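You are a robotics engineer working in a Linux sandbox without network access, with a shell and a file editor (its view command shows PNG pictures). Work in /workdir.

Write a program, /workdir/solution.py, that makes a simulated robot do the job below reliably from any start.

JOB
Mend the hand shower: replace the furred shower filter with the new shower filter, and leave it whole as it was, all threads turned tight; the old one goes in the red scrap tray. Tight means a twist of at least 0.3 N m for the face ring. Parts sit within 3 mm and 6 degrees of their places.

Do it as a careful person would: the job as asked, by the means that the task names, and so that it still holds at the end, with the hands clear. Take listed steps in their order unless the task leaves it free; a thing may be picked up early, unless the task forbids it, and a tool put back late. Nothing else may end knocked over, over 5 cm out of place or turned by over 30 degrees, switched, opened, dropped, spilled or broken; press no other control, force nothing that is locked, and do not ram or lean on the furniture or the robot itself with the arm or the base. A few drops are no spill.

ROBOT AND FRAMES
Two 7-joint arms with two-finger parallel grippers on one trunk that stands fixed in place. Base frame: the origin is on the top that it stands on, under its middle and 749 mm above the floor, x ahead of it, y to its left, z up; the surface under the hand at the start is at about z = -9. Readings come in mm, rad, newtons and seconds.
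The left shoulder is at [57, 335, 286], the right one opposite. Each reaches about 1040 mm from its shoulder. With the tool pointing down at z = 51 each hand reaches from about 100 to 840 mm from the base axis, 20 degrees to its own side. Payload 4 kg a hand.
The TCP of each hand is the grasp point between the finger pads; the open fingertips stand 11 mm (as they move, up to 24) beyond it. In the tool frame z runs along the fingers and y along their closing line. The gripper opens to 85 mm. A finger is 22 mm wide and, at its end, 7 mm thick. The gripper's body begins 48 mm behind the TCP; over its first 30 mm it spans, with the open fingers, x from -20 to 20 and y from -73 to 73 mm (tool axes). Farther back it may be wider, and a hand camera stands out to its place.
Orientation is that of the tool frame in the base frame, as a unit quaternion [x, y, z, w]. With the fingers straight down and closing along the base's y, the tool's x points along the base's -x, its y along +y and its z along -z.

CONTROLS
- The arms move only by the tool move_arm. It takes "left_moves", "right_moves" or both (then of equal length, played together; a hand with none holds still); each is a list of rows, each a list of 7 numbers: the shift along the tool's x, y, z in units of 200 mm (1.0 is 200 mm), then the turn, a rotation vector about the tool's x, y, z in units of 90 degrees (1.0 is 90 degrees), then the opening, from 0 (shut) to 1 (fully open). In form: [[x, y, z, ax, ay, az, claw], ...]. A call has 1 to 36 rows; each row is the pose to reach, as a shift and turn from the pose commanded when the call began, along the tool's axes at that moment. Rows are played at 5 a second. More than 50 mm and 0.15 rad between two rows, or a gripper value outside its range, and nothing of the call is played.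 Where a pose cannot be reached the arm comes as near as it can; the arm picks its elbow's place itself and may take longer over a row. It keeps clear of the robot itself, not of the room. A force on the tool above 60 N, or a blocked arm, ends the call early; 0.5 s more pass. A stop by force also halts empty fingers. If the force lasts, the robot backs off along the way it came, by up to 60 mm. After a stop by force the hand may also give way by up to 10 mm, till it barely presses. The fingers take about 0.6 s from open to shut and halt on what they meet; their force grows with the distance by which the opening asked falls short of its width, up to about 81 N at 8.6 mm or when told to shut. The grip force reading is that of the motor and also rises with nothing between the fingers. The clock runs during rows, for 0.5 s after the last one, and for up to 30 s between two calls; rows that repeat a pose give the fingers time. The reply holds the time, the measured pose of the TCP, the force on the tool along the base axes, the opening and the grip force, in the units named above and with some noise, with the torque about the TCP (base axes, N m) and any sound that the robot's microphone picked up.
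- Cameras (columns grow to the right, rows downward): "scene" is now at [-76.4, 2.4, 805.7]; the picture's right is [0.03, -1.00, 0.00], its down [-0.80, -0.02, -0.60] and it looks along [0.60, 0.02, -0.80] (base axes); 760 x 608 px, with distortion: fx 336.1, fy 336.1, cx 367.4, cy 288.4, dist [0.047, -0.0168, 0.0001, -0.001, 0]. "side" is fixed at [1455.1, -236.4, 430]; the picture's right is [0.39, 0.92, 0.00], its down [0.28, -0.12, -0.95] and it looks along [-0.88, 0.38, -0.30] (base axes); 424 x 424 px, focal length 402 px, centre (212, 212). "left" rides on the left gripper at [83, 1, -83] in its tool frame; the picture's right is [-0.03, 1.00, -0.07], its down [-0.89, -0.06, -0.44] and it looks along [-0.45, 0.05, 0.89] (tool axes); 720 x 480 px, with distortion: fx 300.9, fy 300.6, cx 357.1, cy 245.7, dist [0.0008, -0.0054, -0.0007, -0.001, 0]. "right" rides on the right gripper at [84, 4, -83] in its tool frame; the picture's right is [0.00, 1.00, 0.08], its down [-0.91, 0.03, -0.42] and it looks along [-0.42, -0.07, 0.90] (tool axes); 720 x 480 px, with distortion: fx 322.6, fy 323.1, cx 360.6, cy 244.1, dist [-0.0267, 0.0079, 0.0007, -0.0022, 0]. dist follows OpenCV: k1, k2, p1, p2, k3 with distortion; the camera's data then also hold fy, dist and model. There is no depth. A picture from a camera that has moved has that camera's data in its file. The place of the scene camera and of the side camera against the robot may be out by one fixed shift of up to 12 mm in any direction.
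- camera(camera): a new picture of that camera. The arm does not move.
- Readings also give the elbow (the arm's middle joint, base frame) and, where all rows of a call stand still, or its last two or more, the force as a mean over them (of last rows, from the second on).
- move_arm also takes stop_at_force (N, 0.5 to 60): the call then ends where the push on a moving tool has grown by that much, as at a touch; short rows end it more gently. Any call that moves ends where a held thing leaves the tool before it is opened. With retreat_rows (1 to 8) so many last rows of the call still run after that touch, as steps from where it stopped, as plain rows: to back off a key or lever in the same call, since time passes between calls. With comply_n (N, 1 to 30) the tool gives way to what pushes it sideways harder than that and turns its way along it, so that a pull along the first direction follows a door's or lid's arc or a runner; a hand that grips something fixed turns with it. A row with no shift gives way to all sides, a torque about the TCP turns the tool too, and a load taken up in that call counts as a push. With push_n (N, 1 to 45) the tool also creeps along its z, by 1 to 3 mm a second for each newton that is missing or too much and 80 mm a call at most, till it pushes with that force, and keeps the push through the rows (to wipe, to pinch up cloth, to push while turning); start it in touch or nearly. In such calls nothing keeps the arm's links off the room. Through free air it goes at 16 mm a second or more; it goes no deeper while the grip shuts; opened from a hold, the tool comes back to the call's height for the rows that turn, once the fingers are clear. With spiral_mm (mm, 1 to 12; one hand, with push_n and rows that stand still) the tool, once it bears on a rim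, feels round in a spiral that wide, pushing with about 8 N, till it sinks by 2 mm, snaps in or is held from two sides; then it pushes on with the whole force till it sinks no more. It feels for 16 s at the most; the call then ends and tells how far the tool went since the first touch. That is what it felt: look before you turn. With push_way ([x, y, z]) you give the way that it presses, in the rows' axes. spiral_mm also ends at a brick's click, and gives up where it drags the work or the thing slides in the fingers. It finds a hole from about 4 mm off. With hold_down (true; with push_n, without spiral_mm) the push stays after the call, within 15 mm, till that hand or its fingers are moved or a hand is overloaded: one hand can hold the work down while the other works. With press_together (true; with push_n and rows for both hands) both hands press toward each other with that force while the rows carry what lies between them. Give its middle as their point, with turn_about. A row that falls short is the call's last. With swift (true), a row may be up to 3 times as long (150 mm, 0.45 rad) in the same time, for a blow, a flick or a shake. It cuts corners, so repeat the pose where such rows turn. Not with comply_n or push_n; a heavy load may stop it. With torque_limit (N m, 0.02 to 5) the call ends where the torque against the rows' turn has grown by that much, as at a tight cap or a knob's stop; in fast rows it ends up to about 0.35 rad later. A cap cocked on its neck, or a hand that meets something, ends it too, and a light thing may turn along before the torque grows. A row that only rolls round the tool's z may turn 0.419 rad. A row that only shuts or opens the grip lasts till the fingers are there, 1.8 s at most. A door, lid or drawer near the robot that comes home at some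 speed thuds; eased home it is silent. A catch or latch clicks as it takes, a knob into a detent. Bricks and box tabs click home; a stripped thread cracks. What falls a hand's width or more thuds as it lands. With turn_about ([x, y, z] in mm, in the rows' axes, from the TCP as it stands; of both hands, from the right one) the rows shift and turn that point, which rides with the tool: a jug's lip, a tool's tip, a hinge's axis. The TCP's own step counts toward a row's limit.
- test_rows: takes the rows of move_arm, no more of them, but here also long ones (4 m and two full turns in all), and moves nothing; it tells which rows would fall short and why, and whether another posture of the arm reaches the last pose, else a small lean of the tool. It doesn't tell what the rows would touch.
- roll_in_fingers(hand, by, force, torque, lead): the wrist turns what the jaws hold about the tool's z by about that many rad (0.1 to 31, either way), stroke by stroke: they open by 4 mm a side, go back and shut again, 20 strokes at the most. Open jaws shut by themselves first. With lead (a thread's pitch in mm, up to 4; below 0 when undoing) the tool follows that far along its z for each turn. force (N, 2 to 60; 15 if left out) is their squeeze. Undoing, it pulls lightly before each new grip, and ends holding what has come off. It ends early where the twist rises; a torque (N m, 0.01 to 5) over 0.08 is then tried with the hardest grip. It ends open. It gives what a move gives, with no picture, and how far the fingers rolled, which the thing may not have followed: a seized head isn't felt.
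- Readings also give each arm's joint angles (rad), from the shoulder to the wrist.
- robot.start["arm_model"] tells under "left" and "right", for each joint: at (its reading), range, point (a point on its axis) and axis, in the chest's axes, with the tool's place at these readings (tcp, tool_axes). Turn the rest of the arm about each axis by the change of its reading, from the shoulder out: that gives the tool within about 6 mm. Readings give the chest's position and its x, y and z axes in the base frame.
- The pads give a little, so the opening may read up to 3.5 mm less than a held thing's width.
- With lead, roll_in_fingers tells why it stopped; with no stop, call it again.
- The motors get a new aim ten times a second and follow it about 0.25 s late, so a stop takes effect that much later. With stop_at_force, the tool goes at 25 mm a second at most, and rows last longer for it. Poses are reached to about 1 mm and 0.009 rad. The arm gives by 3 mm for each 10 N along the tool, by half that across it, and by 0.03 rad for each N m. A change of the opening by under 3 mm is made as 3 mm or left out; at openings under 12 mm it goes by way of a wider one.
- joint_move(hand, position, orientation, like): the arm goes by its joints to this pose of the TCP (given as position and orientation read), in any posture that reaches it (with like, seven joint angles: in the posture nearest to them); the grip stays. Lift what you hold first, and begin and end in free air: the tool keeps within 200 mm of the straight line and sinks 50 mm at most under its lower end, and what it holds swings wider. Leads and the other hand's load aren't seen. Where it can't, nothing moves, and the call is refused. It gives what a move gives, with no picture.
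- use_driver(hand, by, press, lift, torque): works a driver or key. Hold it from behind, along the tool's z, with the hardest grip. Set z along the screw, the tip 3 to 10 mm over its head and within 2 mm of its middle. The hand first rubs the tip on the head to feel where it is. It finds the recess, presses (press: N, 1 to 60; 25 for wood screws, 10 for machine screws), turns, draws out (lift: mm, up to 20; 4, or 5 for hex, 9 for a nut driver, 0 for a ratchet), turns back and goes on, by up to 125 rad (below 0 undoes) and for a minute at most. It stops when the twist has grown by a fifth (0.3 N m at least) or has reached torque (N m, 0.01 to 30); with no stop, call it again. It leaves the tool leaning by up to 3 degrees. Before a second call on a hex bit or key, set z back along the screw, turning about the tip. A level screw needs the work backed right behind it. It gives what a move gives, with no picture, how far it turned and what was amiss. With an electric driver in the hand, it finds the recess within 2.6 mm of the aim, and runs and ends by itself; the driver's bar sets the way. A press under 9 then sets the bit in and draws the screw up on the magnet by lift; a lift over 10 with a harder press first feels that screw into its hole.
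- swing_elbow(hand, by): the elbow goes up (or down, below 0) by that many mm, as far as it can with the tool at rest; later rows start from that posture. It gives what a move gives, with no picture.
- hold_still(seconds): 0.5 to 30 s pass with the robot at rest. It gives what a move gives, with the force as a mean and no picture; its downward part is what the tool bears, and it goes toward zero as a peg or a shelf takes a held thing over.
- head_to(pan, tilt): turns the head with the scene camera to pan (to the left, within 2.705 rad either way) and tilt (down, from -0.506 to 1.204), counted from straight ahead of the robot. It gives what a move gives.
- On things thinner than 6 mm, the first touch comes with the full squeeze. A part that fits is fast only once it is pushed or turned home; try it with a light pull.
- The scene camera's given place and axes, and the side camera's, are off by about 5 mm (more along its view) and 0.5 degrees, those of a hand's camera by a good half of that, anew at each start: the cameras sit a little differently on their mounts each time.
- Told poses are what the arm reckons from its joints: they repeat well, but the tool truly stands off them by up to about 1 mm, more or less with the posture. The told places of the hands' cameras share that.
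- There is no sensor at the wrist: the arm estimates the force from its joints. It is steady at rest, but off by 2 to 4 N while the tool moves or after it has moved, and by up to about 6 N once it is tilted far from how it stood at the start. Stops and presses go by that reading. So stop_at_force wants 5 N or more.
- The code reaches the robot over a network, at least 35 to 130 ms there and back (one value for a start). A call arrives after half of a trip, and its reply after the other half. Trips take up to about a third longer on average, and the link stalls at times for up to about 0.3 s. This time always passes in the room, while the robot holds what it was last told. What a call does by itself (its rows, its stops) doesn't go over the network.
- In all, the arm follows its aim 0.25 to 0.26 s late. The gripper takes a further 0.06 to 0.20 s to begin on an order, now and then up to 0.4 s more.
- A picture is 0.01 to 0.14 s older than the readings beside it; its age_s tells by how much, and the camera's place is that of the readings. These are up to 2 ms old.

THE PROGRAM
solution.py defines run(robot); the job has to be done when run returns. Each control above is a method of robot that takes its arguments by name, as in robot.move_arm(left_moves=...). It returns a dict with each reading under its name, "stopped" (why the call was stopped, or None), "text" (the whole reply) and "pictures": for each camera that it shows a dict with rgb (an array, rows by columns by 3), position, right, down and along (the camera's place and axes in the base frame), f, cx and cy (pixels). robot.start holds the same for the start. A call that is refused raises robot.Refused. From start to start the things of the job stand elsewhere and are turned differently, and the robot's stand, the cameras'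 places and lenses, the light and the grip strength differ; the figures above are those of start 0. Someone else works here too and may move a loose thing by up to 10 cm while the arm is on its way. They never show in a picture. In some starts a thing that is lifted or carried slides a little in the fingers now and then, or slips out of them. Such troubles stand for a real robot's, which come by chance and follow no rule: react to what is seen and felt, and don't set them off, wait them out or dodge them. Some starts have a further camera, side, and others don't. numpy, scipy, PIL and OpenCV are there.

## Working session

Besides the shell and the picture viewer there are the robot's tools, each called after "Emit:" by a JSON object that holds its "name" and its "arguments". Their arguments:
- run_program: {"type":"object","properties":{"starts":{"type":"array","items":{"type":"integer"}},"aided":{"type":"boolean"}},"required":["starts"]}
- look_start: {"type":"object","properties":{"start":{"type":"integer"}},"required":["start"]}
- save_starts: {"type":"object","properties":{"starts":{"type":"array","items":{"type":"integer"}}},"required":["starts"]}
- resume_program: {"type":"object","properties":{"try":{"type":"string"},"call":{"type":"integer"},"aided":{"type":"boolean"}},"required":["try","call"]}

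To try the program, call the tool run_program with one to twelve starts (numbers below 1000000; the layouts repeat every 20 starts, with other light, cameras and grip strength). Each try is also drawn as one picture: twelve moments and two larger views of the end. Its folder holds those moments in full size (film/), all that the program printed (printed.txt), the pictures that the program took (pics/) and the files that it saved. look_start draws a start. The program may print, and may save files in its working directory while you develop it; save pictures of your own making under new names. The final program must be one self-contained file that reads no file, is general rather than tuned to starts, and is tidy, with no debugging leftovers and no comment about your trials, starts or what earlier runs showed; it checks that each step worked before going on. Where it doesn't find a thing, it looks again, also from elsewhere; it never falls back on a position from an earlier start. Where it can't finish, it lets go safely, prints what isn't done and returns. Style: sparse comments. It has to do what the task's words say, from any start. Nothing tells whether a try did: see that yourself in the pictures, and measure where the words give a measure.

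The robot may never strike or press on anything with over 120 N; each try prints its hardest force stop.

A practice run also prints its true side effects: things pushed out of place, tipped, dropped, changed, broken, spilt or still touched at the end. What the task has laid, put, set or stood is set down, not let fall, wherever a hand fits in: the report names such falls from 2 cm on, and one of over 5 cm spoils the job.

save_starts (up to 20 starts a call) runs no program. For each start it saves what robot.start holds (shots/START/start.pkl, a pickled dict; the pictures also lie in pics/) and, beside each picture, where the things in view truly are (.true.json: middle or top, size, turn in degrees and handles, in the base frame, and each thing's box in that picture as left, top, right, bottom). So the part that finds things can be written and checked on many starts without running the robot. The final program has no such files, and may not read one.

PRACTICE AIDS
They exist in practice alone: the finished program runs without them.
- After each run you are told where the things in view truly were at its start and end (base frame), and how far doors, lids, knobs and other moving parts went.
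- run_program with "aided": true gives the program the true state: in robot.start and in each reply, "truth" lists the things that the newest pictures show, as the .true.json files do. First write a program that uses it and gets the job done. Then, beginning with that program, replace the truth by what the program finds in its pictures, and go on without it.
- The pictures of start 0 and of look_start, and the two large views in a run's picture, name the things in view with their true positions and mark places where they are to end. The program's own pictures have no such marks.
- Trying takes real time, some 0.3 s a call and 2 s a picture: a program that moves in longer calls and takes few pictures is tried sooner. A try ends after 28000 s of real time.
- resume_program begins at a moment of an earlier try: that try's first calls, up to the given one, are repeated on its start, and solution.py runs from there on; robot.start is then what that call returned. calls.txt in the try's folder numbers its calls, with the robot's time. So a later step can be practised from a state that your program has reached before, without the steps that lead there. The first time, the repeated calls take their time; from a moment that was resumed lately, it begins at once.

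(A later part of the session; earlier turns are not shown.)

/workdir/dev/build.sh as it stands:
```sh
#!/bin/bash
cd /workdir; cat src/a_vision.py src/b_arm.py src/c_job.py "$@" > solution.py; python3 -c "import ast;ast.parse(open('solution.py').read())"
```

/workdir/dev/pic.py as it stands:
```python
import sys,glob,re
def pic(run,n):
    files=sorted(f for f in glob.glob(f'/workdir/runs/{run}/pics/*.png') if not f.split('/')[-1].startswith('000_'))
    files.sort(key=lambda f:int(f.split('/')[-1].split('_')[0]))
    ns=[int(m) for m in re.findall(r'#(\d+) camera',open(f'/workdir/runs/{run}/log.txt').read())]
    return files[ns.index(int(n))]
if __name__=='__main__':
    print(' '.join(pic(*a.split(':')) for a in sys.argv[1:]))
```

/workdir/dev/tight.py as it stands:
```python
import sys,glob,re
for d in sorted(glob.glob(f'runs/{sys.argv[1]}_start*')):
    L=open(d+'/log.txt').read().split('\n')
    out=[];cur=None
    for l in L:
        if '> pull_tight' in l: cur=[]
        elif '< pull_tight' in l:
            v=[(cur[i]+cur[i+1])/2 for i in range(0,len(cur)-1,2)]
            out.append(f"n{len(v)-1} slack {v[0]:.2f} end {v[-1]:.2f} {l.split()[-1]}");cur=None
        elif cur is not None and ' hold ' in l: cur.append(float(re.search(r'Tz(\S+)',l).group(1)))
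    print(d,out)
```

Emit:
{"name": "run_program", "arguments": {"starts": [257,277,261,208,253,214,200,219,266,204,242,276]}}

```text
start 257: the program ran to its end; ended at 538 s after 385 calls; force stops 0; side effects: none; picture: runs/056_start257/film.png
truly, at the start (base frame, mm): new shower filter middle [520.0, 23.0, 17.0], turned -177.0 degrees; spray face middle [521.0, -84.0, 59.0], turned -12.0 degrees; face ring middle [521.0, -84.0, 50.0], turned -12.0 degrees; red scrap tray top [790.0, -31.0, 10.0], turned 177.0 degrees; sparkling water bottle middle [553.0, -374.0, 98.0], turned -153.0 degrees; hand shower body middle [594.0, -100.0, 34.0], turned -12.0 degrees; shower repair board middle [558.0, -52.0, 21.0], turned -12.0 degrees
truly, at the end (base frame, mm): new shower filter middle [522.0, -84.0, 51.0], turned 164.0 degrees; spray face middle [522.0, -85.0, 59.0], turned -13.0 degrees; face ring middle [522.0, -84.0, 50.0], turned 14.0 degrees; furred shower filter middle [790.0, -34.0, 21.0], turned 6.0 degrees; red scrap tray top [790.0, -32.0, 10.0], turned 177.0 degrees; sparkling water bottle middle [553.0, -374.0, 98.0], turned -153.0 degrees; hand shower body middle [594.0, -100.0, 34.0], turned -13.0 degrees
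The hand shower is mended.

start 277: the program ran to its end; ended at 594 s after 403 calls; force stops 0; side effects: none; picture: runs/056_start277/film.png
truly, at the start (base frame, mm): new shower filter middle [520.0, 23.0, 17.0], turned -177.0 degrees; spray face middle [521.0, -84.0, 59.0], turned -12.0 degrees; face ring middle [521.0, -84.0, 50.0], turned -12.0 degrees; red scrap tray top [790.0, -31.0, 10.0], turned 177.0 degrees; sparkling water bottle middle [553.0, -374.0, 98.0], turned -153.0 degrees; shower repair board middle [558.0, -52.0, 21.0], turned -12.0 degrees; hand shower body middle [594.0, -100.0, 34.0], turned -12.0 degrees
truly, at the end (base frame, mm): new shower filter middle [522.0, -83.0, 51.0], turned 168.0 degrees; spray face middle [522.0, -84.0, 59.0], turned -13.0 degrees; face ring middle [522.0, -83.0, 50.0], turned 9.0 degrees; furred shower filter middle [792.0, -30.0, 21.0], turned 8.0 degrees; red scrap tray top [790.0, -31.0, 10.0], turned 177.0 degrees; sparkling water bottle middle [553.0, -374.0, 98.0], turned -153.0 degrees; hand shower body middle [594.0, -100.0, 34.0], turned -13.0 degrees
The hand shower is mended.

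start 261: the program ran to its end; ended at 526 s after 350 calls; force stops 0; side effects: none; picture: runs/056_start261/film.png
truly, at the start (base frame, mm): new shower filter middle [473.0, 272.0, 19.0], turned -133.0 degrees; spray face middle [331.0, 182.0, 62.0], turned -122.0 degrees; face ring middle [331.0, 182.0, 53.0], turned -122.0 degrees; red scrap tray top [275.0, -106.0, 12.0], turned 154.0 degrees; red scrap tray middle [275.0, -106.0, 19.0], turned 154.0 degrees; hand shower body middle [291.0, 117.0, 36.0], turned -122.0 degrees; hand shower leaflet middle [458.0, -241.0, 133.0], turned -119.0 degrees; shower repair board middle [349.0, 136.0, 23.0], turned -122.0 degrees; sparkling water bottle middle [641.0, 52.0, 100.0], turned -127.0 degrees
truly, at the end (base frame, mm): new shower filter middle [333.0, 182.0, 54.0], turned -126.0 degrees; spray face middle [332.0, 183.0, 62.0], turned -122.0 degrees; face ring middle [333.0, 182.0, 53.0], turned -33.0 degrees; furred shower filter middle [276.0, -105.0, 23.0], turned -107.0 degrees; red scrap tray top [275.0, -106.0, 12.0], turned 154.0 degrees; hand shower leaflet middle [458.0, -241.0, 133.0], turned -119.0 degrees; hand shower body middle [292.0, 118.0, 36.0], turned -122.0 degrees; shower repair board middle [349.0, 136.0, 23.0], turned -122.0 degrees; sparkling water bottle middle [641.0, 52.0, 100.0], turned -127.0 degrees
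The hand shower is mended.

start 208: the program ran to its end; ended at 493 s after 342 calls; force stops 0; side effects: none; picture: runs/056_start208/film.png
truly, at the start (base frame, mm): new shower filter middle [486.0, 209.0, 11.0], turned 43.0 degrees; spray face middle [336.0, 196.0, 54.0], turned -122.0 degrees; face ring middle [336.0, 196.0, 45.0], turned -122.0 degrees; red scrap tray top [292.0, -99.0, 4.0], turned 88.0 degrees; red scrap tray middle [292.0, -99.0, 11.0], turned 88.0 degrees; hand shower leaflet middle [462.0, -245.0, 125.0], turned -123.0 degrees; hand shower body middle [296.0, 131.0, 28.0], turned -122.0 degrees; shower repair board middle [354.0, 150.0, 15.0], turned -122.0 degrees; lotion dispenser bottle middle [663.0, 26.0, 53.0], turned 36.0 degrees
truly, at the end (base frame, mm): new shower filter middle [338.0, 198.0, 46.0], turned 57.0 degrees; spray face middle [337.0, 198.0, 54.0], turned -122.0 degrees; face ring middle [337.0, 197.0, 45.0], turned 17.0 degrees; furred shower filter middle [282.0, -101.0, 15.0], turned -107.0 degrees; red scrap tray top [292.0, -99.0, 4.0], turned 88.0 degrees; hand shower leaflet middle [462.0, -245.0, 125.0], turned -123.0 degrees; hand shower body middle [297.0, 133.0, 28.0], turned -122.0 degrees; shower repair board middle [354.0, 150.0, 15.0], turned -122.0 degrees
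The hand shower is mended.

start 253: the program ran to its end; ended at 540 s after 398 calls; force stops 0; side effects: none; picture: runs/056_start253/film.png
truly, at the start (base frame, mm): new shower filter middle [389.0, 11.0, 16.0], turned 79.0 degrees; spray face middle [473.0, -95.0, 58.0], turned -12.0 degrees; face ring middle [473.0, -95.0, 50.0], turned -12.0 degrees; red scrap tray top [748.0, -92.0, 9.0], turned -133.0 degrees; hand shower body middle [546.0, -111.0, 33.0], turned -12.0 degrees; shower repair board middle [509.0, -63.0, 20.0], turned -12.0 degrees; china tooth beaker middle [519.0, 237.0, 42.0], turned -31.0 degrees; red scrap tray middle [748.0, -92.0, 17.0], turned -133.0 degrees
truly, at the end (base frame, mm): new shower filter middle [471.0, -94.0, 51.0], turned 79.0 degrees; spray face middle [472.0, -94.0, 58.0], turned -13.0 degrees; face ring middle [471.0, -94.0, 50.0], turned 99.0 degrees; furred shower filter middle [751.0, -90.0, 20.0], turned 5.0 degrees; red scrap tray top [749.0, -92.0, 9.0], turned -133.0 degrees; china tooth beaker middle [519.0, 237.0, 42.0], turned -31.0 degrees; hand shower body middle [545.0, -111.0, 33.0], turned -13.0 degrees
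The hand shower is mended.

start 214: the program ran to its end; ended at 487 s after 350 calls; force stops 0; side effects: none; picture: runs/056_start214/film.png
truly, at the start (base frame, mm): new shower filter middle [461.0, -57.0, 12.0], turned 145.0 degrees; spray face middle [502.0, -156.0, 55.0], turned -11.0 degrees; face ring middle [502.0, -156.0, 46.0], turned -11.0 degrees; red scrap tray top [789.0, -126.0, 5.0], turned 75.0 degrees; shampoo dispenser bottle middle [574.0, 160.0, 58.0], turned -21.0 degrees; wrapped toilet roll middle [459.0, -428.0, 43.0], turned -27.0 degrees; hand shower body middle [576.0, -170.0, 29.0], turned -11.0 degrees; shower repair board middle [538.0, -123.0, 16.0], turned -11.0 degrees; china tooth beaker middle [630.0, -474.0, 38.0], turned 120.0 degrees; hand shower leaflet middle [900.0, 105.0, 126.0], turned -13.0 degrees; red scrap tray middle [789.0, -126.0, 11.0], turned 75.0 degrees
truly, at the end (base frame, mm): new shower filter middle [501.0, -155.0, 47.0], turned 169.0 degrees; spray face middle [502.0, -155.0, 55.0], turned -11.0 degrees; face ring middle [502.0, -155.0, 46.0], turned -100.0 degrees; furred shower filter middle [786.0, -127.0, 15.0], turned 4.0 degrees; red scrap tray top [789.0, -127.0, 5.0], turned 75.0 degrees; wrapped toilet roll middle [459.0, -428.0, 43.0], turned -27.0 degrees; china tooth beaker middle [630.0, -474.0, 38.0], turned 120.0 degrees; shampoo dispenser bottle middle [574.0, 160.0, 58.0], turned -21.0 degrees; hand shower body middle [576.0, -170.0, 29.0], turned -11.0 degrees; shower repair board middle [538.0, -123.0, 16.0], turned -11.0 degrees
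The hand shower is mended.

start 200: the program ran to its end; ended at 568 s after 380 calls; force stops 0; side effects: none; picture: runs/056_start200/film.png
truly, at the start (base frame, mm): new shower filter middle [373.0, 60.0, 9.0], turned 153.0 degrees; spray face middle [515.0, 8.0, 49.0], turned 7.0 degrees; face ring middle [515.0, 8.0, 41.0], turned 7.0 degrees; red scrap tray top [736.0, 142.0, 3.0], turned -30.0 degrees; bin liner roll middle [448.0, 354.0, 76.0], turned 131.0 degrees; hand shower body middle [586.0, 17.0, 25.0], turned 7.0 degrees; shampoo dispenser bottle middle [234.0, -332.0, 56.0], turned -19.0 degrees; shower repair board middle [538.0, 48.0, 12.0], turned 7.0 degrees
truly, at the end (base frame, mm): new shower filter middle [517.0, 7.0, 42.0], turned 97.0 degrees; spray face middle [516.0, 8.0, 49.0], turned 4.0 degrees; face ring middle [517.0, 8.0, 41.0], turned -92.0 degrees; furred shower filter middle [739.0, 141.0, 13.0], turned 22.0 degrees; red scrap tray top [736.0, 141.0, 3.0], turned -30.0 degrees; bin liner roll middle [448.0, 354.0, 76.0], turned 131.0 degrees; shampoo dispenser bottle middle [234.0, -332.0, 56.0], turned -19.0 degrees; hand shower leaflet middle [814.0, 365.0, 124.0], turned 9.0 degrees
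The hand shower is mended.

start 219: the program ran to its end; ended at 605 s after 410 calls; force stops 0; side effects: none; picture: runs/056_start219/film.png
truly, at the start (base frame, mm): new shower filter middle [243.0, 70.0, 12.0], turned -160.0 degrees; spray face middle [441.0, 18.0, 55.0], turned 12.0 degrees; face ring middle [441.0, 18.0, 47.0], turned 12.0 degrees; red scrap tray top [680.0, 188.0, 5.0], turned -47.0 degrees; hand shower body middle [516.0, 34.0, 30.0], turned 12.0 degrees; descaler carton middle [636.0, -240.0, 56.0], turned 120.0 degrees; shower repair board middle [462.0, 63.0, 16.0], turned 12.0 degrees; hand shower leaflet middle [659.0, 409.0, 126.0], turned 12.0 degrees; red scrap tray middle [680.0, 188.0, 13.0], turned -47.0 degrees
truly, at the end (base frame, mm): new shower filter middle [440.0, 18.0, 48.0], turned -172.0 degrees; spray face middle [440.0, 18.0, 55.0], turned 13.0 degrees; face ring middle [440.0, 18.0, 47.0], turned 101.0 degrees; furred shower filter middle [682.0, 187.0, 16.0], turned 27.0 degrees; red scrap tray top [680.0, 188.0, 5.0], turned -47.0 degrees; descaler carton middle [636.0, -240.0, 56.0], turned 120.0 degrees; hand shower leaflet middle [659.0, 409.0, 126.0], turned 12.0 degrees
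The hand shower is mended.

start 266: the program ran to its end; ended at 537 s after 354 calls; force stops 0; side effects: none; picture: runs/056_start266/film.png
truly, at the start (base frame, mm): new shower filter middle [304.0, -11.0, 15.0], turned 150.0 degrees; spray face middle [460.0, -50.0, 59.0], turned -7.0 degrees; face ring middle [460.0, -50.0, 50.0], turned -7.0 degrees; red scrap tray top [752.0, 15.0, 9.0], turned 74.0 degrees; china tooth beaker middle [491.0, 283.0, 42.0], turned 124.0 degrees; hand shower body middle [536.0, -59.0, 33.0], turned -7.0 degrees; shower repair board middle [494.0, -14.0, 19.0], turned -7.0 degrees; bin liner roll middle [229.0, 302.0, 82.0], turned 171.0 degrees; hand shower leaflet middle [801.0, 234.0, 129.0], turned -6.0 degrees; red scrap tray middle [752.0, 15.0, 16.0], turned 74.0 degrees
truly, at the end (base frame, mm): new shower filter middle [459.0, -49.0, 51.0], turned 172.0 degrees; spray face middle [459.0, -49.0, 59.0], turned -7.0 degrees; face ring middle [459.0, -49.0, 50.0], turned 14.0 degrees; furred shower filter middle [743.0, 36.0, 23.0], turned 15.0 degrees; red scrap tray top [752.0, 15.0, 9.0], turned 74.0 degrees; china tooth beaker middle [491.0, 283.0, 42.0], turned 124.0 degrees; bin liner roll middle [229.0, 302.0, 82.0], turned 171.0 degrees; hand shower body middle [535.0, -59.0, 33.0], turned -7.0 degrees
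#156 the furred filter slipped out of the fingers
The hand shower is mended.

start 204: the program ran to its end; ended at 526 s after 369 calls; force stops 0; side effects: none; picture: runs/056_start204/film.png
truly, at the start (base frame, mm): new shower filter middle [467.0, 46.0, 13.0], turned 131.0 degrees; spray face middle [548.0, -49.0, 54.0], turned -2.0 degrees; face ring middle [548.0, -49.0, 46.0], turned -2.0 degrees; red scrap tray top [778.0, 25.0, 6.0], turned 90.0 degrees; hand shower body middle [620.0, -52.0, 30.0], turned -2.0 degrees; shower repair board middle [578.0, -13.0, 17.0], turned -2.0 degrees; red scrap tray middle [778.0, 25.0, 13.0], turned 90.0 degrees
truly, at the end (base frame, mm): new shower filter middle [548.0, -49.0, 46.0], turned 180.0 degrees; spray face middle [547.0, -49.0, 54.0], turned -5.0 degrees; face ring middle [548.0, -49.0, 46.0], turned 114.0 degrees; furred shower filter middle [780.0, 23.0, 17.0], turned 8.0 degrees; red scrap tray top [778.0, 24.0, 6.0], turned 90.0 degrees; wrapped toilet roll middle [843.0, -360.0, 45.0], turned -155.0 degrees
The hand shower is mended.

start 242: the program ran to its end; ended at 496 s after 344 calls; force stops 0; side effects: none; picture: runs/056_start242/film.png
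truly, at the start (base frame, mm): new shower filter middle [382.0, 32.0, 11.0], turned 72.0 degrees; spray face middle [485.0, -27.0, 52.0], turned 0.0 degrees; face ring middle [485.0, -27.0, 44.0], turned 0.0 degrees; red scrap tray top [713.0, 62.0, 4.0], turned 122.0 degrees; tonic bottle middle [441.0, 284.0, 68.0], turned 127.0 degrees; hand shower body middle [558.0, -27.0, 28.0], turned 0.0 degrees; shower repair board middle [513.0, 10.0, 15.0], turned 0.0 degrees; red scrap tray middle [713.0, 62.0, 11.0], turned 122.0 degrees
truly, at the end (base frame, mm): new shower filter middle [484.0, -27.0, 45.0], turned 90.0 degrees; spray face middle [485.0, -26.0, 52.0], turned 0.0 degrees; face ring middle [485.0, -26.0, 44.0], turned -80.0 degrees; furred shower filter middle [711.0, 62.0, 15.0], turned 14.0 degrees; red scrap tray top [713.0, 63.0, 4.0], turned 122.0 degrees; tonic bottle middle [441.0, 284.0, 68.0], turned 127.0 degrees; hand shower leaflet middle [807.0, 299.0, 126.0], turned 5.0 degrees
#239 the face ring is no longer where it was seen
The hand shower is mended.

start 276: the program ran to its end; ended at 564 s after 383 calls; force stops 0; side effects: none; picture: runs/056_start276/film.png
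truly, at the start (base frame, mm): new shower filter middle [345.0, 137.0, 13.0], turned 27.0 degrees; spray face middle [467.0, 89.0, 55.0], turned 14.0 degrees; face ring middle [467.0, 89.0, 47.0], turned 14.0 degrees; red scrap tray top [716.0, 211.0, 6.0], turned -44.0 degrees; hand shower body middle [540.0, 107.0, 30.0], turned 14.0 degrees; shower repair board middle [486.0, 134.0, 17.0], turned 14.0 degrees
truly, at the end (base frame, mm): new shower filter middle [468.0, 89.0, 48.0], turned 13.0 degrees; spray face middle [469.0, 89.0, 55.0], turned 11.0 degrees; face ring middle [469.0, 90.0, 47.0], turned 32.0 degrees; furred shower filter middle [716.0, 213.0, 17.0], turned 29.0 degrees; red scrap tray top [717.0, 211.0, 6.0], turned -44.0 degrees; hand shower leaflet middle [776.0, 491.0, 127.0], turned 14.0 degrees; hand shower body middle [541.0, 107.0, 30.0], turned 14.0 degrees; shower repair board middle [487.0, 134.0, 17.0], turned 14.0 degrees; red scrap tray middle [717.0, 211.0, 13.0], turned -44.0 degrees
The hand shower is mended.
```

```bash
cd /workdir && python3 dev/tight.py 056 | cut -c10-140; grep -c 'other arm' runs/056*/log.txt | grep -v ':0'; n=$(awk '/> recover/{f=1} f && / camera /{print $1; exit}' runs/056_start266/log.txt | tr -d '#'); cp $(python3 dev/pic.py 056_start266:$n) v/a.png; dev/build.sh; awk 'length>120{print FNR": "length}' solution.py; wc -l solution.py; grep -nE 'open\(|pickle|truth|print\(' solution.py; sed -n '/def straighten_face/,$p' solution.py
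```

```text
start200 ['n4 slack -0.15 end 0.99 True', 'n8 slack -0.18 end 0.73 True']
start204 ['n8 slack 0.11 end 1.07 True']
start208 ['n4 slack 0.06 end 0.94 True']
start214 ['n10 slack -0.06 end 0.96 True']
start219 ['n4 slack -0.15 end 1.28 True', 'n9 slack 0.01 end 1.14 True']
start242 ['n3 slack 0.09 end 1.06 True']
start253 ['n17 slack -0.13 end 0.89 True']
start257 ['n17 slack 0.05 end 1.08 True']
start261 ['n4 slack -0.03 end 0.87 True']
start266 ['n5 slack -0.06 end 0.89 True']
start276 ['n15 slack 0.04 end 1.06 True']
start277 ['n23 slack -0.08 end 0.99 True']
1282 solution.py
1277:        print("The hand shower is mended.")
1279:        print(f"Stopped: {trouble}. Not done: {'; '.join(step[0] for step in steps)}.")
    def straighten_face(self):
        """Turn the spray face back if the ring has dragged it round."""
        arm, face = self.worker, self.face
        for _ in range(4):
            askew = wrap(self.find_head(face).yaw - self.face_yaw, PI / 3)
            if abs(askew) < 0.06:
                return
            goal = at(self.head, face.seat + tip_length(face.width) - 4)
            arm.fingers(face.width + 8)
            arm.settle(goal + 10 * UP, self.along + askew)
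            arm.feel(goal, 6)
            if arm.squeeze(face.width, 20):
                arm.screw(askew, 0.0, 0.05, torque_limit=0.3)
            self.let_go()
            self.screw_on(0.0)
        raise Mishap("the spray face stays askew")

    def sits_well(self, part):
        if part is self.new:
            self.find_head(part)
            return any(abs(self.press(part, 12, force)) < 1.5 for force in (10, 25, 42))
        if part is self.face:
            sight = self.look_over(part, part.top)
            return bool(sight) and self.on_head(part) and abs(sight.top[2] - part.seat) < 1.5 and sight.tilt < 0.04
        sight = self.find_head(self.face)
        if sight.top[2] > self.face.seat + 0.5 or sight.tilt > 0.025:
            self.press(self.face, 15, 15)
        self.screw_on(RING_LOOSE)
        self.straighten_face()
        part.top = at(self.head, part.seat)
        return abs(self.press(part, self.face.width + 4.5, 7)) < 1.5

    def fit(self, part):
        beneath = {self.face: self.new, self.ring: self.face}.get(part)
        if beneath and (beneath.lost or not self.on_head(beneath)):
            self.fit(beneath)
        sight = self.locate(part)
        if self.on_head(part):
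            if self.sits_well(part):
                return
            if part is self.ring:
                self.unscrew()
        else:
            self.find_head(beneath)
            sight = self.locate(part)
        self.take(part, sight)
        self.insert(part)
        self.stand_back()
        if not self.sits_well(part):
            raise Mishap(f"the {part.name} does not sit in its place")

    def persist(self, step, part):
        """Repeat a step after a mishap; from the second one on, check how the part lies."""
        for attempt in range(6):
            with suppress(Mishap):
                return step(part)
            with suppress(Mishap):
                self.stand_back()
            if attempt:
                part.lost = part.fell = True
        return step(part)


def run(robot):
    job = Job(robot)
    steps = [("take the face ring off", job.remove, job.ring),
             ("take the spray face off", job.remove, job.face),
             ("put the furred filter in the scrap tray", job.scrap, job.old),
             ("put the new filter in", job.fit, job.new),
             ("put the spray face back", job.fit, job.face),
             ("screw the face ring on tight", job.fit, job.ring)]
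    try:
        job.survey()
        while steps:
            job.persist(*steps[0][1:])
            steps.pop(0)
        print("The hand shower is mended.")
    except (Failed, robot.Refused) as trouble:
        print(f"Stopped: {trouble}. Not done: {'; '.join(step[0] for step in steps)}.")
    for leave in (job.stand_back, job.worker.park):
        with suppress(Failed, robot.Refused):
            leave()
```

View /workdir/v/a.png

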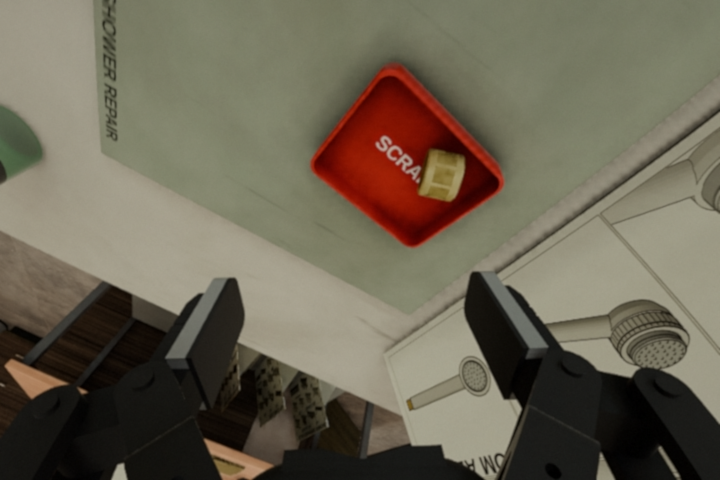

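```bash
cd /workdir && dev/build.sh && cp solution.py bak/final_057.py && md5sum solution.py && tail -3 solution.py
```

```text
49a3ab618c688957bc664ef710f584f2  solution.py
    for leave in (job.stand_back, job.worker.park):
        with suppress(Failed, robot.Refused):
            leave()
```

Emit:
{"name": "run_program", "arguments": {"starts": [1000,1001,1002,1003,1004,1005,1006,1007,1008,1009]}}

```text
start 1000: the program ran to its end; ended at 523 s after 356 calls; force stops 0; side effects: none; picture: runs/057_start1000/film.png
truly, at the start (base frame, mm): new shower filter middle [373.0, 60.0, 9.0], turned 153.0 degrees; spray face middle [515.0, 8.0, 49.0], turned 7.0 degrees; face ring middle [515.0, 8.0, 41.0], turned 7.0 degrees; red scrap tray top [736.0, 142.0, 3.0], turned -30.0 degrees; bin liner roll middle [448.0, 354.0, 76.0], turned 131.0 degrees; hand shower body middle [586.0, 17.0, 25.0], turned 7.0 degrees; shampoo dispenser bottle middle [234.0, -332.0, 56.0], turned -19.0 degrees; shower repair board middle [538.0, 49.0, 12.0], turned 7.0 degrees
truly, at the end (base frame, mm): new shower filter middle [516.0, 9.0, 42.0], turned 100.0 degrees; spray face middle [516.0, 8.0, 49.0], turned 6.0 degrees; face ring middle [516.0, 8.0, 41.0], turned -83.0 degrees; furred shower filter middle [732.0, 139.0, 13.0], turned 22.0 degrees; red scrap tray top [736.0, 141.0, 3.0], turned -30.0 degrees; bin liner roll middle [448.0, 354.0, 76.0], turned 131.0 degrees; shampoo dispenser bottle middle [234.0, -332.0, 56.0], turned -19.0 degrees; hand shower leaflet middle [814.0, 365.0, 124.0], turned 9.0 degrees
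The hand shower is mended.

start 1001: the program ran to its end; ended at 504 s after 352 calls; force stops 0; side effects: none; picture: runs/057_start1001/film.png
truly, at the start (base frame, mm): new shower filter middle [473.0, 272.0, 19.0], turned -133.0 degrees; spray face middle [331.0, 182.0, 62.0], turned -122.0 degrees; face ring middle [331.0, 182.0, 53.0], turned -122.0 degrees; red scrap tray top [275.0, -106.0, 12.0], turned 154.0 degrees; hand shower leaflet middle [458.0, -241.0, 133.0], turned -119.0 degrees; red scrap tray middle [275.0, -106.0, 19.0], turned 154.0 degrees; hand shower body middle [291.0, 117.0, 36.0], turned -122.0 degrees; shower repair board middle [349.0, 136.0, 23.0], turned -122.0 degrees; sparkling water bottle middle [641.0, 52.0, 100.0], turned -127.0 degrees
truly, at the end (base frame, mm): new shower filter middle [332.0, 182.0, 54.0], turned -121.0 degrees; spray face middle [332.0, 182.0, 62.0], turned -121.0 degrees; face ring middle [332.0, 182.0, 53.0], turned -33.0 degrees; furred shower filter middle [281.0, -105.0, 23.0], turned -107.0 degrees; red scrap tray top [275.0, -106.0, 12.0], turned 154.0 degrees; hand shower leaflet middle [458.0, -241.0, 133.0], turned -119.0 degrees; hand shower body middle [292.0, 118.0, 36.0], turned -122.0 degrees; shower repair board middle [349.0, 136.0, 23.0], turned -122.0 degrees; sparkling water bottle middle [641.0, 52.0, 100.0], turned -127.0 degrees
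The hand shower is mended.

start 1002: the program ran to its end; ended at 492 s after 330 calls; force stops 0; side effects: none; picture: runs/057_start1002/film.png
truly, at the start (base frame, mm): new shower filter middle [382.0, 33.0, 11.0], turned 72.0 degrees; spray face middle [485.0, -27.0, 52.0], turned 0.0 degrees; face ring middle [485.0, -27.0, 44.0], turned 0.0 degrees; red scrap tray top [713.0, 63.0, 4.0], turned 122.0 degrees; tonic bottle middle [441.0, 284.0, 68.0], turned 127.0 degrees; hand shower body middle [558.0, -27.0, 28.0], turned 0.0 degrees; shower repair board middle [513.0, 11.0, 15.0], turned 0.0 degrees; hand shower leaflet middle [806.0, 300.0, 126.0], turned 5.0 degrees; red scrap tray middle [713.0, 63.0, 11.0], turned 122.0 degrees
truly, at the end (base frame, mm): new shower filter middle [484.0, -27.0, 45.0], turned 90.0 degrees; spray face middle [484.0, -28.0, 52.0], turned 1.0 degrees; face ring middle [484.0, -27.0, 44.0], turned -80.0 degrees; furred shower filter middle [712.0, 61.0, 15.0], turned 15.0 degrees; red scrap tray top [713.0, 62.0, 4.0], turned 122.0 degrees; tonic bottle middle [441.0, 284.0, 68.0], turned 127.0 degrees; hand shower leaflet middle [806.0, 300.0, 126.0], turned 5.0 degrees
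The hand shower is mended.

start 1003: the program ran to its end; ended at 548 s after 385 calls; force stops 0; side effects: none; picture: runs/057_start1003/film.png
truly, at the start (base frame, mm): new shower filter middle [506.0, 139.0, 17.0], turned -141.0 degrees; spray face middle [514.0, 55.0, 58.0], turned 14.0 degrees; face ring middle [514.0, 55.0, 50.0], turned 14.0 degrees; red scrap tray top [721.0, 187.0, 11.0], turned -69.0 degrees; hand shower body middle [584.0, 72.0, 34.0], turned 14.0 degrees; shower repair board middle [532.0, 98.0, 21.0], turned 14.0 degrees; china tooth beaker middle [692.0, -154.0, 44.0], turned 14.0 degrees; red scrap tray middle [721.0, 187.0, 18.0], turned -69.0 degrees; hand shower leaflet middle [764.0, 448.0, 132.0], turned 11.0 degrees
truly, at the end (base frame, mm): new shower filter middle [514.0, 54.0, 51.0], turned -165.0 degrees; spray face middle [513.0, 55.0, 58.0], turned 13.0 degrees; face ring middle [514.0, 55.0, 50.0], turned 138.0 degrees; furred shower filter middle [721.0, 186.0, 21.0], turned 29.0 degrees; red scrap tray top [721.0, 187.0, 11.0], turned -69.0 degrees; hand shower leaflet middle [764.0, 448.0, 132.0], turned 11.0 degrees; china tooth beaker middle [692.0, -154.0, 44.0], turned 14.0 degrees; red scrap tray middle [721.0, 187.0, 18.0], turned -69.0 degrees; shower repair board middle [532.0, 98.0, 21.0], turned 14.0 degrees; hand shower body middle [584.0, 71.0, 34.0], turned 13.0 degrees
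The hand shower is mended.

start 1004: the program ran to its end; ended at 478 s after 326 calls; force stops 0; side effects: none; picture: runs/057_start1004/film.png
truly, at the start (base frame, mm): new shower filter middle [467.0, 46.0, 13.0], turned 131.0 degrees; spray face middle [548.0, -49.0, 54.0], turned -2.0 degrees; face ring middle [548.0, -49.0, 46.0], turned -2.0 degrees; red scrap tray top [778.0, 25.0, 6.0], turned 90.0 degrees; hand shower body middle [620.0, -52.0, 30.0], turned -2.0 degrees; shower repair board middle [578.0, -13.0, 17.0], turned -2.0 degrees
truly, at the end (base frame, mm): new shower filter middle [549.0, -48.0, 47.0], turned 180.0 degrees; spray face middle [549.0, -48.0, 54.0], turned -2.0 degrees; face ring middle [548.0, -48.0, 46.0], turned 116.0 degrees; furred shower filter middle [775.0, 21.0, 17.0], turned 9.0 degrees; red scrap tray top [779.0, 25.0, 6.0], turned 90.0 degrees; wrapped toilet roll middle [843.0, -360.0, 45.0], turned -155.0 degrees
The hand shower is mended.

start 1005: the program ran to its end; ended at 517 s after 367 calls; force stops 0; side effects: none; picture: runs/057_start1005/film.png
truly, at the start (base frame, mm): new shower filter middle [475.0, 69.0, 15.0], turned 144.0 degrees; spray face middle [535.0, -49.0, 57.0], turned 3.0 degrees; face ring middle [535.0, -49.0, 48.0], turned 3.0 degrees; red scrap tray top [770.0, 35.0, 8.0], turned 18.0 degrees; shampoo dispenser bottle middle [454.0, 277.0, 62.0], turned -162.0 degrees; hand shower body middle [609.0, -46.0, 32.0], turned 3.0 degrees; hand shower leaflet middle [799.0, 279.0, 129.0], turned 4.0 degrees; shower repair board middle [562.0, -9.0, 19.0], turned 3.0 degrees; red scrap tray middle [770.0, 35.0, 14.0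], turned 18.0 degrees; coffee water tank middle [857.0, -333.0, 91.0], turned -161.0 degrees
truly, at the end (base frame, mm): new shower filter middle [535.0, -48.0, 49.0], turned -176.0 degrees; spray face middle [536.0, -48.0, 57.0], turned 2.0 degrees; face ring middle [536.0, -48.0, 48.0], turned -142.0 degrees; furred shower filter middle [769.0, 36.0, 18.0], turned 17.0 degrees; red scrap tray top [770.0, 35.0, 8.0], turned 18.0 degrees; shampoo dispenser bottle middle [454.0, 277.0, 62.0], turned -162.0 degrees; hand shower leaflet middle [799.0, 279.0, 129.0], turned 4.0 degrees; coffee water tank middle [857.0, -333.0, 91.0], turned -161.0 degrees
The hand shower is mended.

start 1006: the program ran to its end; ended at 519 s after 369 calls; force stops 0; side effects: none; picture: runs/057_start1006/film.png
truly, at the start (base frame, mm): new shower filter middle [304.0, -11.0, 15.0], turned 150.0 degrees; spray face middle [460.0, -50.0, 59.0], turned -7.0 degrees; face ring middle [460.0, -50.0, 50.0], turned -7.0 degrees; red scrap tray top [752.0, 15.0, 9.0], turned 74.0 degrees; china tooth beaker middle [491.0, 283.0, 42.0], turned 124.0 degrees; hand shower body middle [536.0, -59.0, 33.0], turned -7.0 degrees; bin liner roll middle [229.0, 302.0, 82.0], turned 171.0 degrees; shower repair board middle [494.0, -14.0, 19.0], turned -7.0 degrees
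truly, at the end (base frame, mm): new shower filter middle [460.0, -49.0, 51.0], turned 173.0 degrees; spray face middle [460.0, -50.0, 59.0], turned -7.0 degrees; face ring middle [460.0, -49.0, 50.0], turned 14.0 degrees; furred shower filter middle [751.0, 14.0, 20.0], turned 4.0 degrees; red scrap tray top [753.0, 15.0, 9.0], turned 74.0 degrees; china tooth beaker middle [491.0, 283.0, 42.0], turned 124.0 degrees; bin liner roll middle [229.0, 302.0, 82.0], turned 171.0 degrees; hand shower leaflet middle [801.0, 234.0, 129.0], turned -6.0 degrees; hand shower body middle [536.0, -59.0, 33.0], turned -7.0 degrees
The hand shower is mended.

start 1007: the program ran to its end; ended at 630 s after 455 calls; force stops 0; side effects: none; picture: runs/057_start1007/film.png
truly, at the start (base frame, mm): new shower filter middle [311.0, 46.0, 9.0], turned -134.0 degrees; spray face middle [471.0, -60.0, 49.0], turned -4.0 degrees; face ring middle [471.0, -60.0, 41.0], turned -4.0 degrees; red scrap tray top [712.0, 0.0, 2.0], turned 38.0 degrees; tonic bottle middle [532.0, 287.0, 66.0], turned 30.0 degrees; hand shower body middle [543.0, -66.0, 25.0], turned -4.0 degrees; shower repair board middle [502.0, -26.0, 12.0], turned -4.0 degrees; red scrap tray middle [712.0, 0.0, 9.0], turned 38.0 degrees
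truly, at the end (base frame, mm): new shower filter middle [470.0, -59.0, 42.0], turned 177.0 degrees; spray face middle [469.0, -59.0, 49.0], turned -5.0 degrees; face ring middle [470.0, -60.0, 41.0], turned 77.0 degrees; furred shower filter middle [714.0, -2.0, 13.0], turned 7.0 degrees; red scrap tray top [712.0, -1.0, 2.0], turned 38.0 degrees; tonic bottle middle [532.0, 287.0, 66.0], turned 30.0 degrees; hand shower body middle [541.0, -66.0, 25.0], turned -5.0 degrees
The hand shower is mended.

start 1008: the program ran to its end; ended at 495 s after 336 calls; force stops 0; side effects: none; picture: runs/057_start1008/film.png
truly, at the start (base frame, mm): new shower filter middle [486.0, 209.0, 11.0], turned 43.0 degrees; spray face middle [336.0, 196.0, 54.0], turned -122.0 degrees; face ring middle [336.0, 196.0, 45.0], turned -122.0 degrees; red scrap tray top [292.0, -99.0, 4.0], turned 88.0 degrees; red scrap tray middle [292.0, -99.0, 11.0], turned 88.0 degrees; hand shower body middle [296.0, 131.0, 28.0], turned -122.0 degrees; hand shower leaflet middle [462.0, -245.0, 125.0], turned -123.0 degrees; shower repair board middle [354.0, 150.0, 15.0], turned -122.0 degrees; lotion dispenser bottle middle [663.0, 26.0, 53.0], turned 36.0 degrees
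truly, at the end (base frame, mm): new shower filter middle [338.0, 197.0, 46.0], turned 58.0 degrees; spray face middle [338.0, 196.0, 54.0], turned -121.0 degrees; face ring middle [338.0, 196.0, 45.0], turned 18.0 degrees; furred shower filter middle [291.0, -101.0, 15.0], turned -106.0 degrees; red scrap tray top [292.0, -99.0, 4.0], turned 88.0 degrees; hand shower leaflet middle [462.0, -245.0, 125.0], turned -123.0 degrees; hand shower body middle [297.0, 132.0, 28.0], turned -122.0 degrees; shower repair board middle [354.0, 150.0, 15.0], turned -122.0 degrees
The hand shower is mended.

start 1009: the program ran to its end; ended at 514 s after 385 calls; force stops 0; side effects: none; picture: runs/057_start1009/film.png
truly, at the start (base frame, mm): new shower filter middle [442.0, 55.0, 15.0], turned 155.0 degrees; spray face middle [508.0, -66.0, 56.0], turned -8.0 degrees; face ring middle [508.0, -66.0, 48.0], turned -8.0 degrees; red scrap tray top [756.0, -33.0, 9.0], turned -48.0 degrees; china tooth beaker middle [500.0, 268.0, 42.0], turned 146.0 degrees; hand shower body middle [580.0, -76.0, 32.0], turned -8.0 degrees; shower repair board middle [541.0, -33.0, 19.0], turned -8.0 degrees; hand shower leaflet middle [826.0, 207.0, 130.0], turned -6.0 degrees; red scrap tray middle [756.0, -33.0, 15.0], turned -48.0 degrees
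truly, at the end (base frame, mm): new shower filter middle [507.0, -66.0, 49.0], turned 174.0 degrees; spray face middle [507.0, -65.0, 56.0], turned -8.0 degrees; face ring middle [507.0, -66.0, 48.0], turned -90.0 degrees; furred shower filter middle [760.0, -33.0, 19.0], turned 8.0 degrees; red scrap tray top [757.0, -33.0, 9.0], turned -48.0 degrees; china tooth beaker middle [500.0, 268.0, 42.0], turned 146.0 degrees; hand shower body middle [579.0, -76.0, 32.0], turned -8.0 degrees
The hand shower is mended.
```

```bash
cd /workdir && md5sum solution.py
```

```text
49a3ab618c688957bc664ef710f584f2  solution.py
```

Emit:
{"name": "run_program", "arguments": {"starts": [1010,1011,1012,1013,1014,1015,1016,1017,1018,1019]}}

```text
start 1010: the program ran to its end; ended at 519 s after 354 calls; force stops 0; side effects: none; picture: runs/058_start1010/film.png
truly, at the start (base frame, mm): new shower filter middle [387.0, 66.0, 11.0], turned 70.0 degrees; spray face middle [516.0, 26.0, 54.0], turned 11.0 degrees; face ring middle [516.0, 26.0, 45.0], turned 11.0 degrees; red scrap tray top [742.0, 182.0, 4.0], turned -25.0 degrees; hand shower body middle [591.0, 40.0, 28.0], turned 11.0 degrees; shower repair board middle [538.0, 71.0, 14.0], turned 11.0 degrees
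truly, at the end (base frame, mm): new shower filter middle [517.0, 26.0, 46.0], turned 99.0 degrees; spray face middle [517.0, 26.0, 54.0], turned 8.0 degrees; face ring middle [517.0, 27.0, 45.0], turned 37.0 degrees; furred shower filter middle [754.0, 186.0, 14.0], turned 25.0 degrees; red scrap tray top [742.0, 182.0, 4.0], turned -25.0 degrees; hand shower leaflet middle [768.0, 399.0, 124.0], turned 12.0 degrees
The hand shower is mended.

start 1011: the program ran to its end; ended at 531 s after 349 calls; force stops 0; side effects: none; picture: runs/058_start1011/film.png
truly, at the start (base frame, mm): new shower filter middle [438.0, 131.0, 11.0], turned 41.0 degrees; spray face middle [448.0, 62.0, 51.0], turned 8.0 degrees; face ring middle [448.0, 62.0, 43.0], turned 8.0 degrees; red scrap tray top [675.0, 164.0, 5.0], turned 67.0 degrees; hand shower body middle [518.0, 72.0, 27.0], turned 8.0 degrees; shower repair board middle [470.0, 103.0, 15.0], turned 8.0 degrees; hand shower leaflet middle [734.0, 436.0, 126.0], turned 7.0 degrees; red scrap tray middle [675.0, 164.0, 12.0], turned 67.0 degrees
truly, at the end (base frame, mm): new shower filter middle [448.0, 62.0, 44.0], turned 4.0 degrees; spray face middle [448.0, 62.0, 51.0], turned 7.0 degrees; face ring middle [448.0, 62.0, 43.0], turned 118.0 degrees; furred shower filter middle [675.0, 166.0, 15.0], turned 23.0 degrees; red scrap tray top [675.0, 163.0, 5.0], turned 67.0 degrees; hand shower leaflet middle [734.0, 436.0, 126.0], turned 7.0 degrees; red scrap tray middle [675.0, 163.0, 12.0], turned 67.0 degrees; shower repair board middle [470.0, 102.0, 15.0], turned 8.0 degrees; hand shower body middle [519.0, 72.0, 27.0], turned 8.0 degrees
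The hand shower is mended.

start 1012: the program ran to its end; ended at 512 s after 356 calls; force stops 0; side effects: none; picture: runs/058_start1012/film.png
truly, at the start (base frame, mm): new shower filter middle [502.0, 130.0, 11.0], turned -32.0 degrees; spray face middle [550.0, 42.0, 54.0], turned 8.0 degrees; face ring middle [550.0, 42.0, 46.0], turned 8.0 degrees; red scrap tray top [785.0, 179.0, 4.0], turned -6.0 degrees; hand shower body middle [626.0, 52.0, 29.0], turned 8.0 degrees; shower repair board middle [574.0, 85.0, 15.0], turned 8.0 degrees
truly, at the end (base frame, mm): new shower filter middle [551.0, 41.0, 47.0], turned 8.0 degrees; spray face middle [551.0, 42.0, 54.0], turned 8.0 degrees; face ring middle [551.0, 42.0, 46.0], turned 28.0 degrees; furred shower filter middle [782.0, 189.0, 15.0], turned 23.0 degrees; red scrap tray top [785.0, 179.0, 4.0], turned -6.0 degrees
The hand shower is mended.

start 1013: the program ran to its end; ended at 550 s after 376 calls; force stops 0; side effects: none; picture: runs/058_start1013/film.png
truly, at the start (base frame, mm): new shower filter middle [389.0, 11.0, 16.0], turned 79.0 degrees; spray face middle [473.0, -95.0, 58.0], turned -12.0 degrees; face ring middle [473.0, -95.0, 50.0], turned -12.0 degrees; red scrap tray top [748.0, -92.0, 9.0], turned -133.0 degrees; china tooth beaker middle [519.0, 237.0, 42.0], turned -31.0 degrees; shower repair board middle [509.0, -63.0, 20.0], turned -12.0 degrees; hand shower body middle [546.0, -111.0, 33.0], turned -12.0 degrees
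truly, at the end (base frame, mm): new shower filter middle [472.0, -94.0, 51.0], turned 80.0 degrees; spray face middle [472.0, -94.0, 58.0], turned -13.0 degrees; face ring middle [472.0, -94.0, 50.0], turned 131.0 degrees; furred shower filter middle [750.0, -99.0, 20.0], turned 5.0 degrees; red scrap tray top [749.0, -92.0, 9.0], turned -133.0 degrees; china tooth beaker middle [519.0, 237.0, 42.0], turned -31.0 degrees; hand shower body middle [545.0, -111.0, 33.0], turned -13.0 degrees
The hand shower is mended.

start 1014: the program ran to its end; ended at 470 s after 328 calls; force stops 0; side effects: none; picture: runs/058_start1014/film.png
truly, at the start (base frame, mm): new shower filter middle [461.0, -57.0, 12.0], turned 145.0 degrees; spray face middle [502.0, -156.0, 55.0], turned -11.0 degrees; face ring middle [502.0, -156.0, 46.0], turned -11.0 degrees; red scrap tray top [789.0, -126.0, 5.0], turned 75.0 degrees; wrapped toilet roll middle [459.0, -428.0, 43.0], turned -27.0 degrees; hand shower body middle [576.0, -170.0, 29.0], turned -11.0 degrees; shower repair board middle [538.0, -123.0, 16.0], turned -11.0 degrees; china tooth beaker middle [630.0, -474.0, 38.0], turned 120.0 degrees; shampoo dispenser bottle middle [574.0, 160.0, 58.0], turned -21.0 degrees; red scrap tray middle [789.0, -126.0, 11.0], turned 75.0 degrees
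truly, at the end (base frame, mm): new shower filter middle [501.0, -155.0, 47.0], turned 168.0 degrees; spray face middle [502.0, -155.0, 55.0], turned -11.0 degrees; face ring middle [502.0, -155.0, 46.0], turned -100.0 degrees; furred shower filter middle [789.0, -125.0, 15.0], turned 8.0 degrees; red scrap tray top [789.0, -126.0, 5.0], turned 75.0 degrees; wrapped toilet roll middle [459.0, -428.0, 43.0], turned -27.0 degrees; china tooth beaker middle [630.0, -474.0, 38.0], turned 120.0 degrees; hand shower body middle [576.0, -170.0, 29.0], turned -11.0 degrees; shampoo dispenser bottle middle [574.0, 160.0, 58.0], turned -21.0 degrees; shower repair board middle [538.0, -123.0, 16.0], turned -11.0 degrees
The hand shower is mended.

start 1015: the program ran to its end; ended at 503 s after 347 calls; force stops 0; side effects: none; picture: runs/058_start1015/film.png
truly, at the start (base frame, mm): new shower filter middle [250.0, -21.0, 13.0], turned -125.0 degrees; spray face middle [421.0, 4.0, 54.0], turned 11.0 degrees; face ring middle [421.0, 4.0, 46.0], turned 11.0 degrees; red scrap tray top [634.0, 125.0, 7.0], turned 170.0 degrees; hand shower body middle [492.0, 17.0, 30.0], turned 11.0 degrees; bin liner roll middle [326.0, 325.0, 80.0], turned 108.0 degrees; shower repair board middle [442.0, 46.0, 17.0], turned 11.0 degrees; red scrap tray middle [634.0, 125.0, 13.0], turned 170.0 degrees; hand shower leaflet middle [705.0, 383.0, 128.0], turned 10.0 degrees
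truly, at the end (base frame, mm): new shower filter middle [420.0, 3.0, 47.0], turned -169.0 degrees; spray face middle [421.0, 3.0, 54.0], turned 11.0 degrees; face ring middle [421.0, 4.0, 46.0], turned 124.0 degrees; furred shower filter middle [634.0, 124.0, 17.0], turned 25.0 degrees; red scrap tray top [634.0, 124.0, 7.0], turned 170.0 degrees; bin liner roll middle [326.0, 325.0, 80.0], turned 108.0 degrees; hand shower leaflet middle [705.0, 383.0, 128.0], turned 10.0 degrees; red scrap tray middle [634.0, 124.0, 13.0], turned 170.0 degrees
The hand shower is mended.

start 1016: the program ran to its end; ended at 538 s after 354 calls; force stops 0; side effects: none; picture: runs/058_start1016/film.png
truly, at the start (base frame, mm): new shower filter middle [345.0, 137.0, 13.0], turned 27.0 degrees; spray face middle [467.0, 89.0, 55.0], turned 14.0 degrees; face ring middle [467.0, 89.0, 47.0], turned 14.0 degrees; red scrap tray top [716.0, 211.0, 6.0], turned -44.0 degrees; hand shower leaflet middle [776.0, 491.0, 127.0], turned 14.0 degrees; red scrap tray middle [716.0, 211.0, 13.0], turned -44.0 degrees; hand shower body middle [540.0, 107.0, 30.0], turned 14.0 degrees; shower repair board middle [486.0, 134.0, 17.0], turned 14.0 degrees
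truly, at the end (base frame, mm): new shower filter middle [467.0, 89.0, 48.0], turned 17.0 degrees; spray face middle [467.0, 89.0, 56.0], turned 13.0 degrees; face ring middle [467.0, 90.0, 47.0], turned 22.0 degrees; furred shower filter middle [716.0, 212.0, 17.0], turned 29.0 degrees; red scrap tray top [716.0, 211.0, 6.0], turned -44.0 degrees; hand shower leaflet middle [776.0, 491.0, 127.0], turned 14.0 degrees
The hand shower is mended.

start 1017: the program ran to its end; ended at 502 s after 342 calls; force stops 0; side effects: none; picture: runs/058_start1017/film.png
truly, at the start (base frame, mm): new shower filter middle [520.0, 23.0, 17.0], turned -177.0 degrees; spray face middle [521.0, -84.0, 59.0], turned -12.0 degrees; face ring middle [521.0, -84.0, 50.0], turned -12.0 degrees; red scrap tray top [790.0, -31.0, 10.0], turned 177.0 degrees; sparkling water bottle middle [553.0, -374.0, 98.0], turned -153.0 degrees; hand shower body middle [594.0, -100.0, 34.0], turned -12.0 degrees; shower repair board middle [558.0, -52.0, 21.0], turned -12.0 degrees
truly, at the end (base frame, mm): new shower filter middle [521.0, -83.0, 52.0], turned 171.0 degrees; spray face middle [521.0, -83.0, 59.0], turned -130.0 degrees; face ring middle [521.0, -83.0, 50.0], turned 15.0 degrees; furred shower filter middle [792.0, -30.0, 21.0], turned 11.0 degrees; red scrap tray top [790.0, -31.0, 10.0], turned 177.0 degrees; sparkling water bottle middle [553.0, -374.0, 98.0], turned -153.0 degrees; hand shower body middle [594.0, -99.0, 34.0], turned -13.0 degrees
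The hand shower is mended.

start 1018: the program ran to its end; ended at 521 s after 368 calls; force stops 0; side effects: none; picture: runs/058_start1018/film.png
truly, at the start (base frame, mm): new shower filter middle [347.0, 75.0, 10.0], turned 166.0 degrees; spray face middle [443.0, 35.0, 52.0], turned 9.0 degrees; face ring middle [443.0, 35.0, 44.0], turned 9.0 degrees; red scrap tray top [701.0, 147.0, 3.0], turned -149.0 degrees; plastic water jug middle [356.0, 377.0, 51.0], turned -5.0 degrees; hand shower leaflet middle [712.0, 418.0, 124.0], turned 9.0 degrees; hand shower body middle [516.0, 47.0, 27.0], turned 9.0 degrees; shower repair board middle [465.0, 78.0, 14.0], turned 9.0 degrees; red scrap tray middle [701.0, 147.0, 10.0], turned -149.0 degrees
truly, at the end (base frame, mm): new shower filter middle [442.0, 34.0, 44.0], turned -172.0 degrees; spray face middle [442.0, 34.0, 52.0], turned 8.0 degrees; face ring middle [442.0, 35.0, 44.0], turned -68.0 degrees; furred shower filter middle [708.0, 137.0, 13.0], turned 24.0 degrees; red scrap tray top [701.0, 146.0, 3.0], turned -149.0 degrees; plastic water jug middle [356.0, 377.0, 51.0], turned -5.0 degrees; hand shower leaflet middle [712.0, 418.0, 124.0], turned 9.0 degrees
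The hand shower is mended.

start 1019: the program ran to its end; ended at 512 s after 354 calls; force stops 0; side effects: none; picture: runs/058_start1019/film.png
truly, at the start (base frame, mm): new shower filter middle [243.0, 70.0, 12.0], turned -160.0 degrees; spray face middle [441.0, 18.0, 55.0], turned 12.0 degrees; face ring middle [441.0, 18.0, 47.0], turned 12.0 degrees; red scrap tray top [680.0, 188.0, 5.0], turned -47.0 degrees; hand shower leaflet middle [659.0, 409.0, 126.0], turned 12.0 degrees; hand shower body middle [516.0, 34.0, 30.0], turned 12.0 degrees; shower repair board middle [462.0, 63.0, 16.0], turned 12.0 degrees; red scrap tray middle [680.0, 188.0, 13.0], turned -47.0 degrees; descaler carton middle [635.0, -240.0, 56.0], turned 120.0 degrees
truly, at the end (base frame, mm): new shower filter middle [440.0, 18.0, 48.0], turned -164.0 degrees; spray face middle [440.0, 18.0, 55.0], turned 16.0 degrees; face ring middle [440.0, 18.0, 47.0], turned 112.0 degrees; furred shower filter middle [681.0, 187.0, 16.0], turned 28.0 degrees; red scrap tray top [680.0, 188.0, 5.0], turned -47.0 degrees; hand shower leaflet middle [659.0, 409.0, 126.0], turned 12.0 degrees; descaler carton middle [635.0, -240.0, 56.0], turned 120.0 degrees; red scrap tray middle [680.0, 188.0, 13.0], turned -47.0 degrees
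The hand shower is mended.
```

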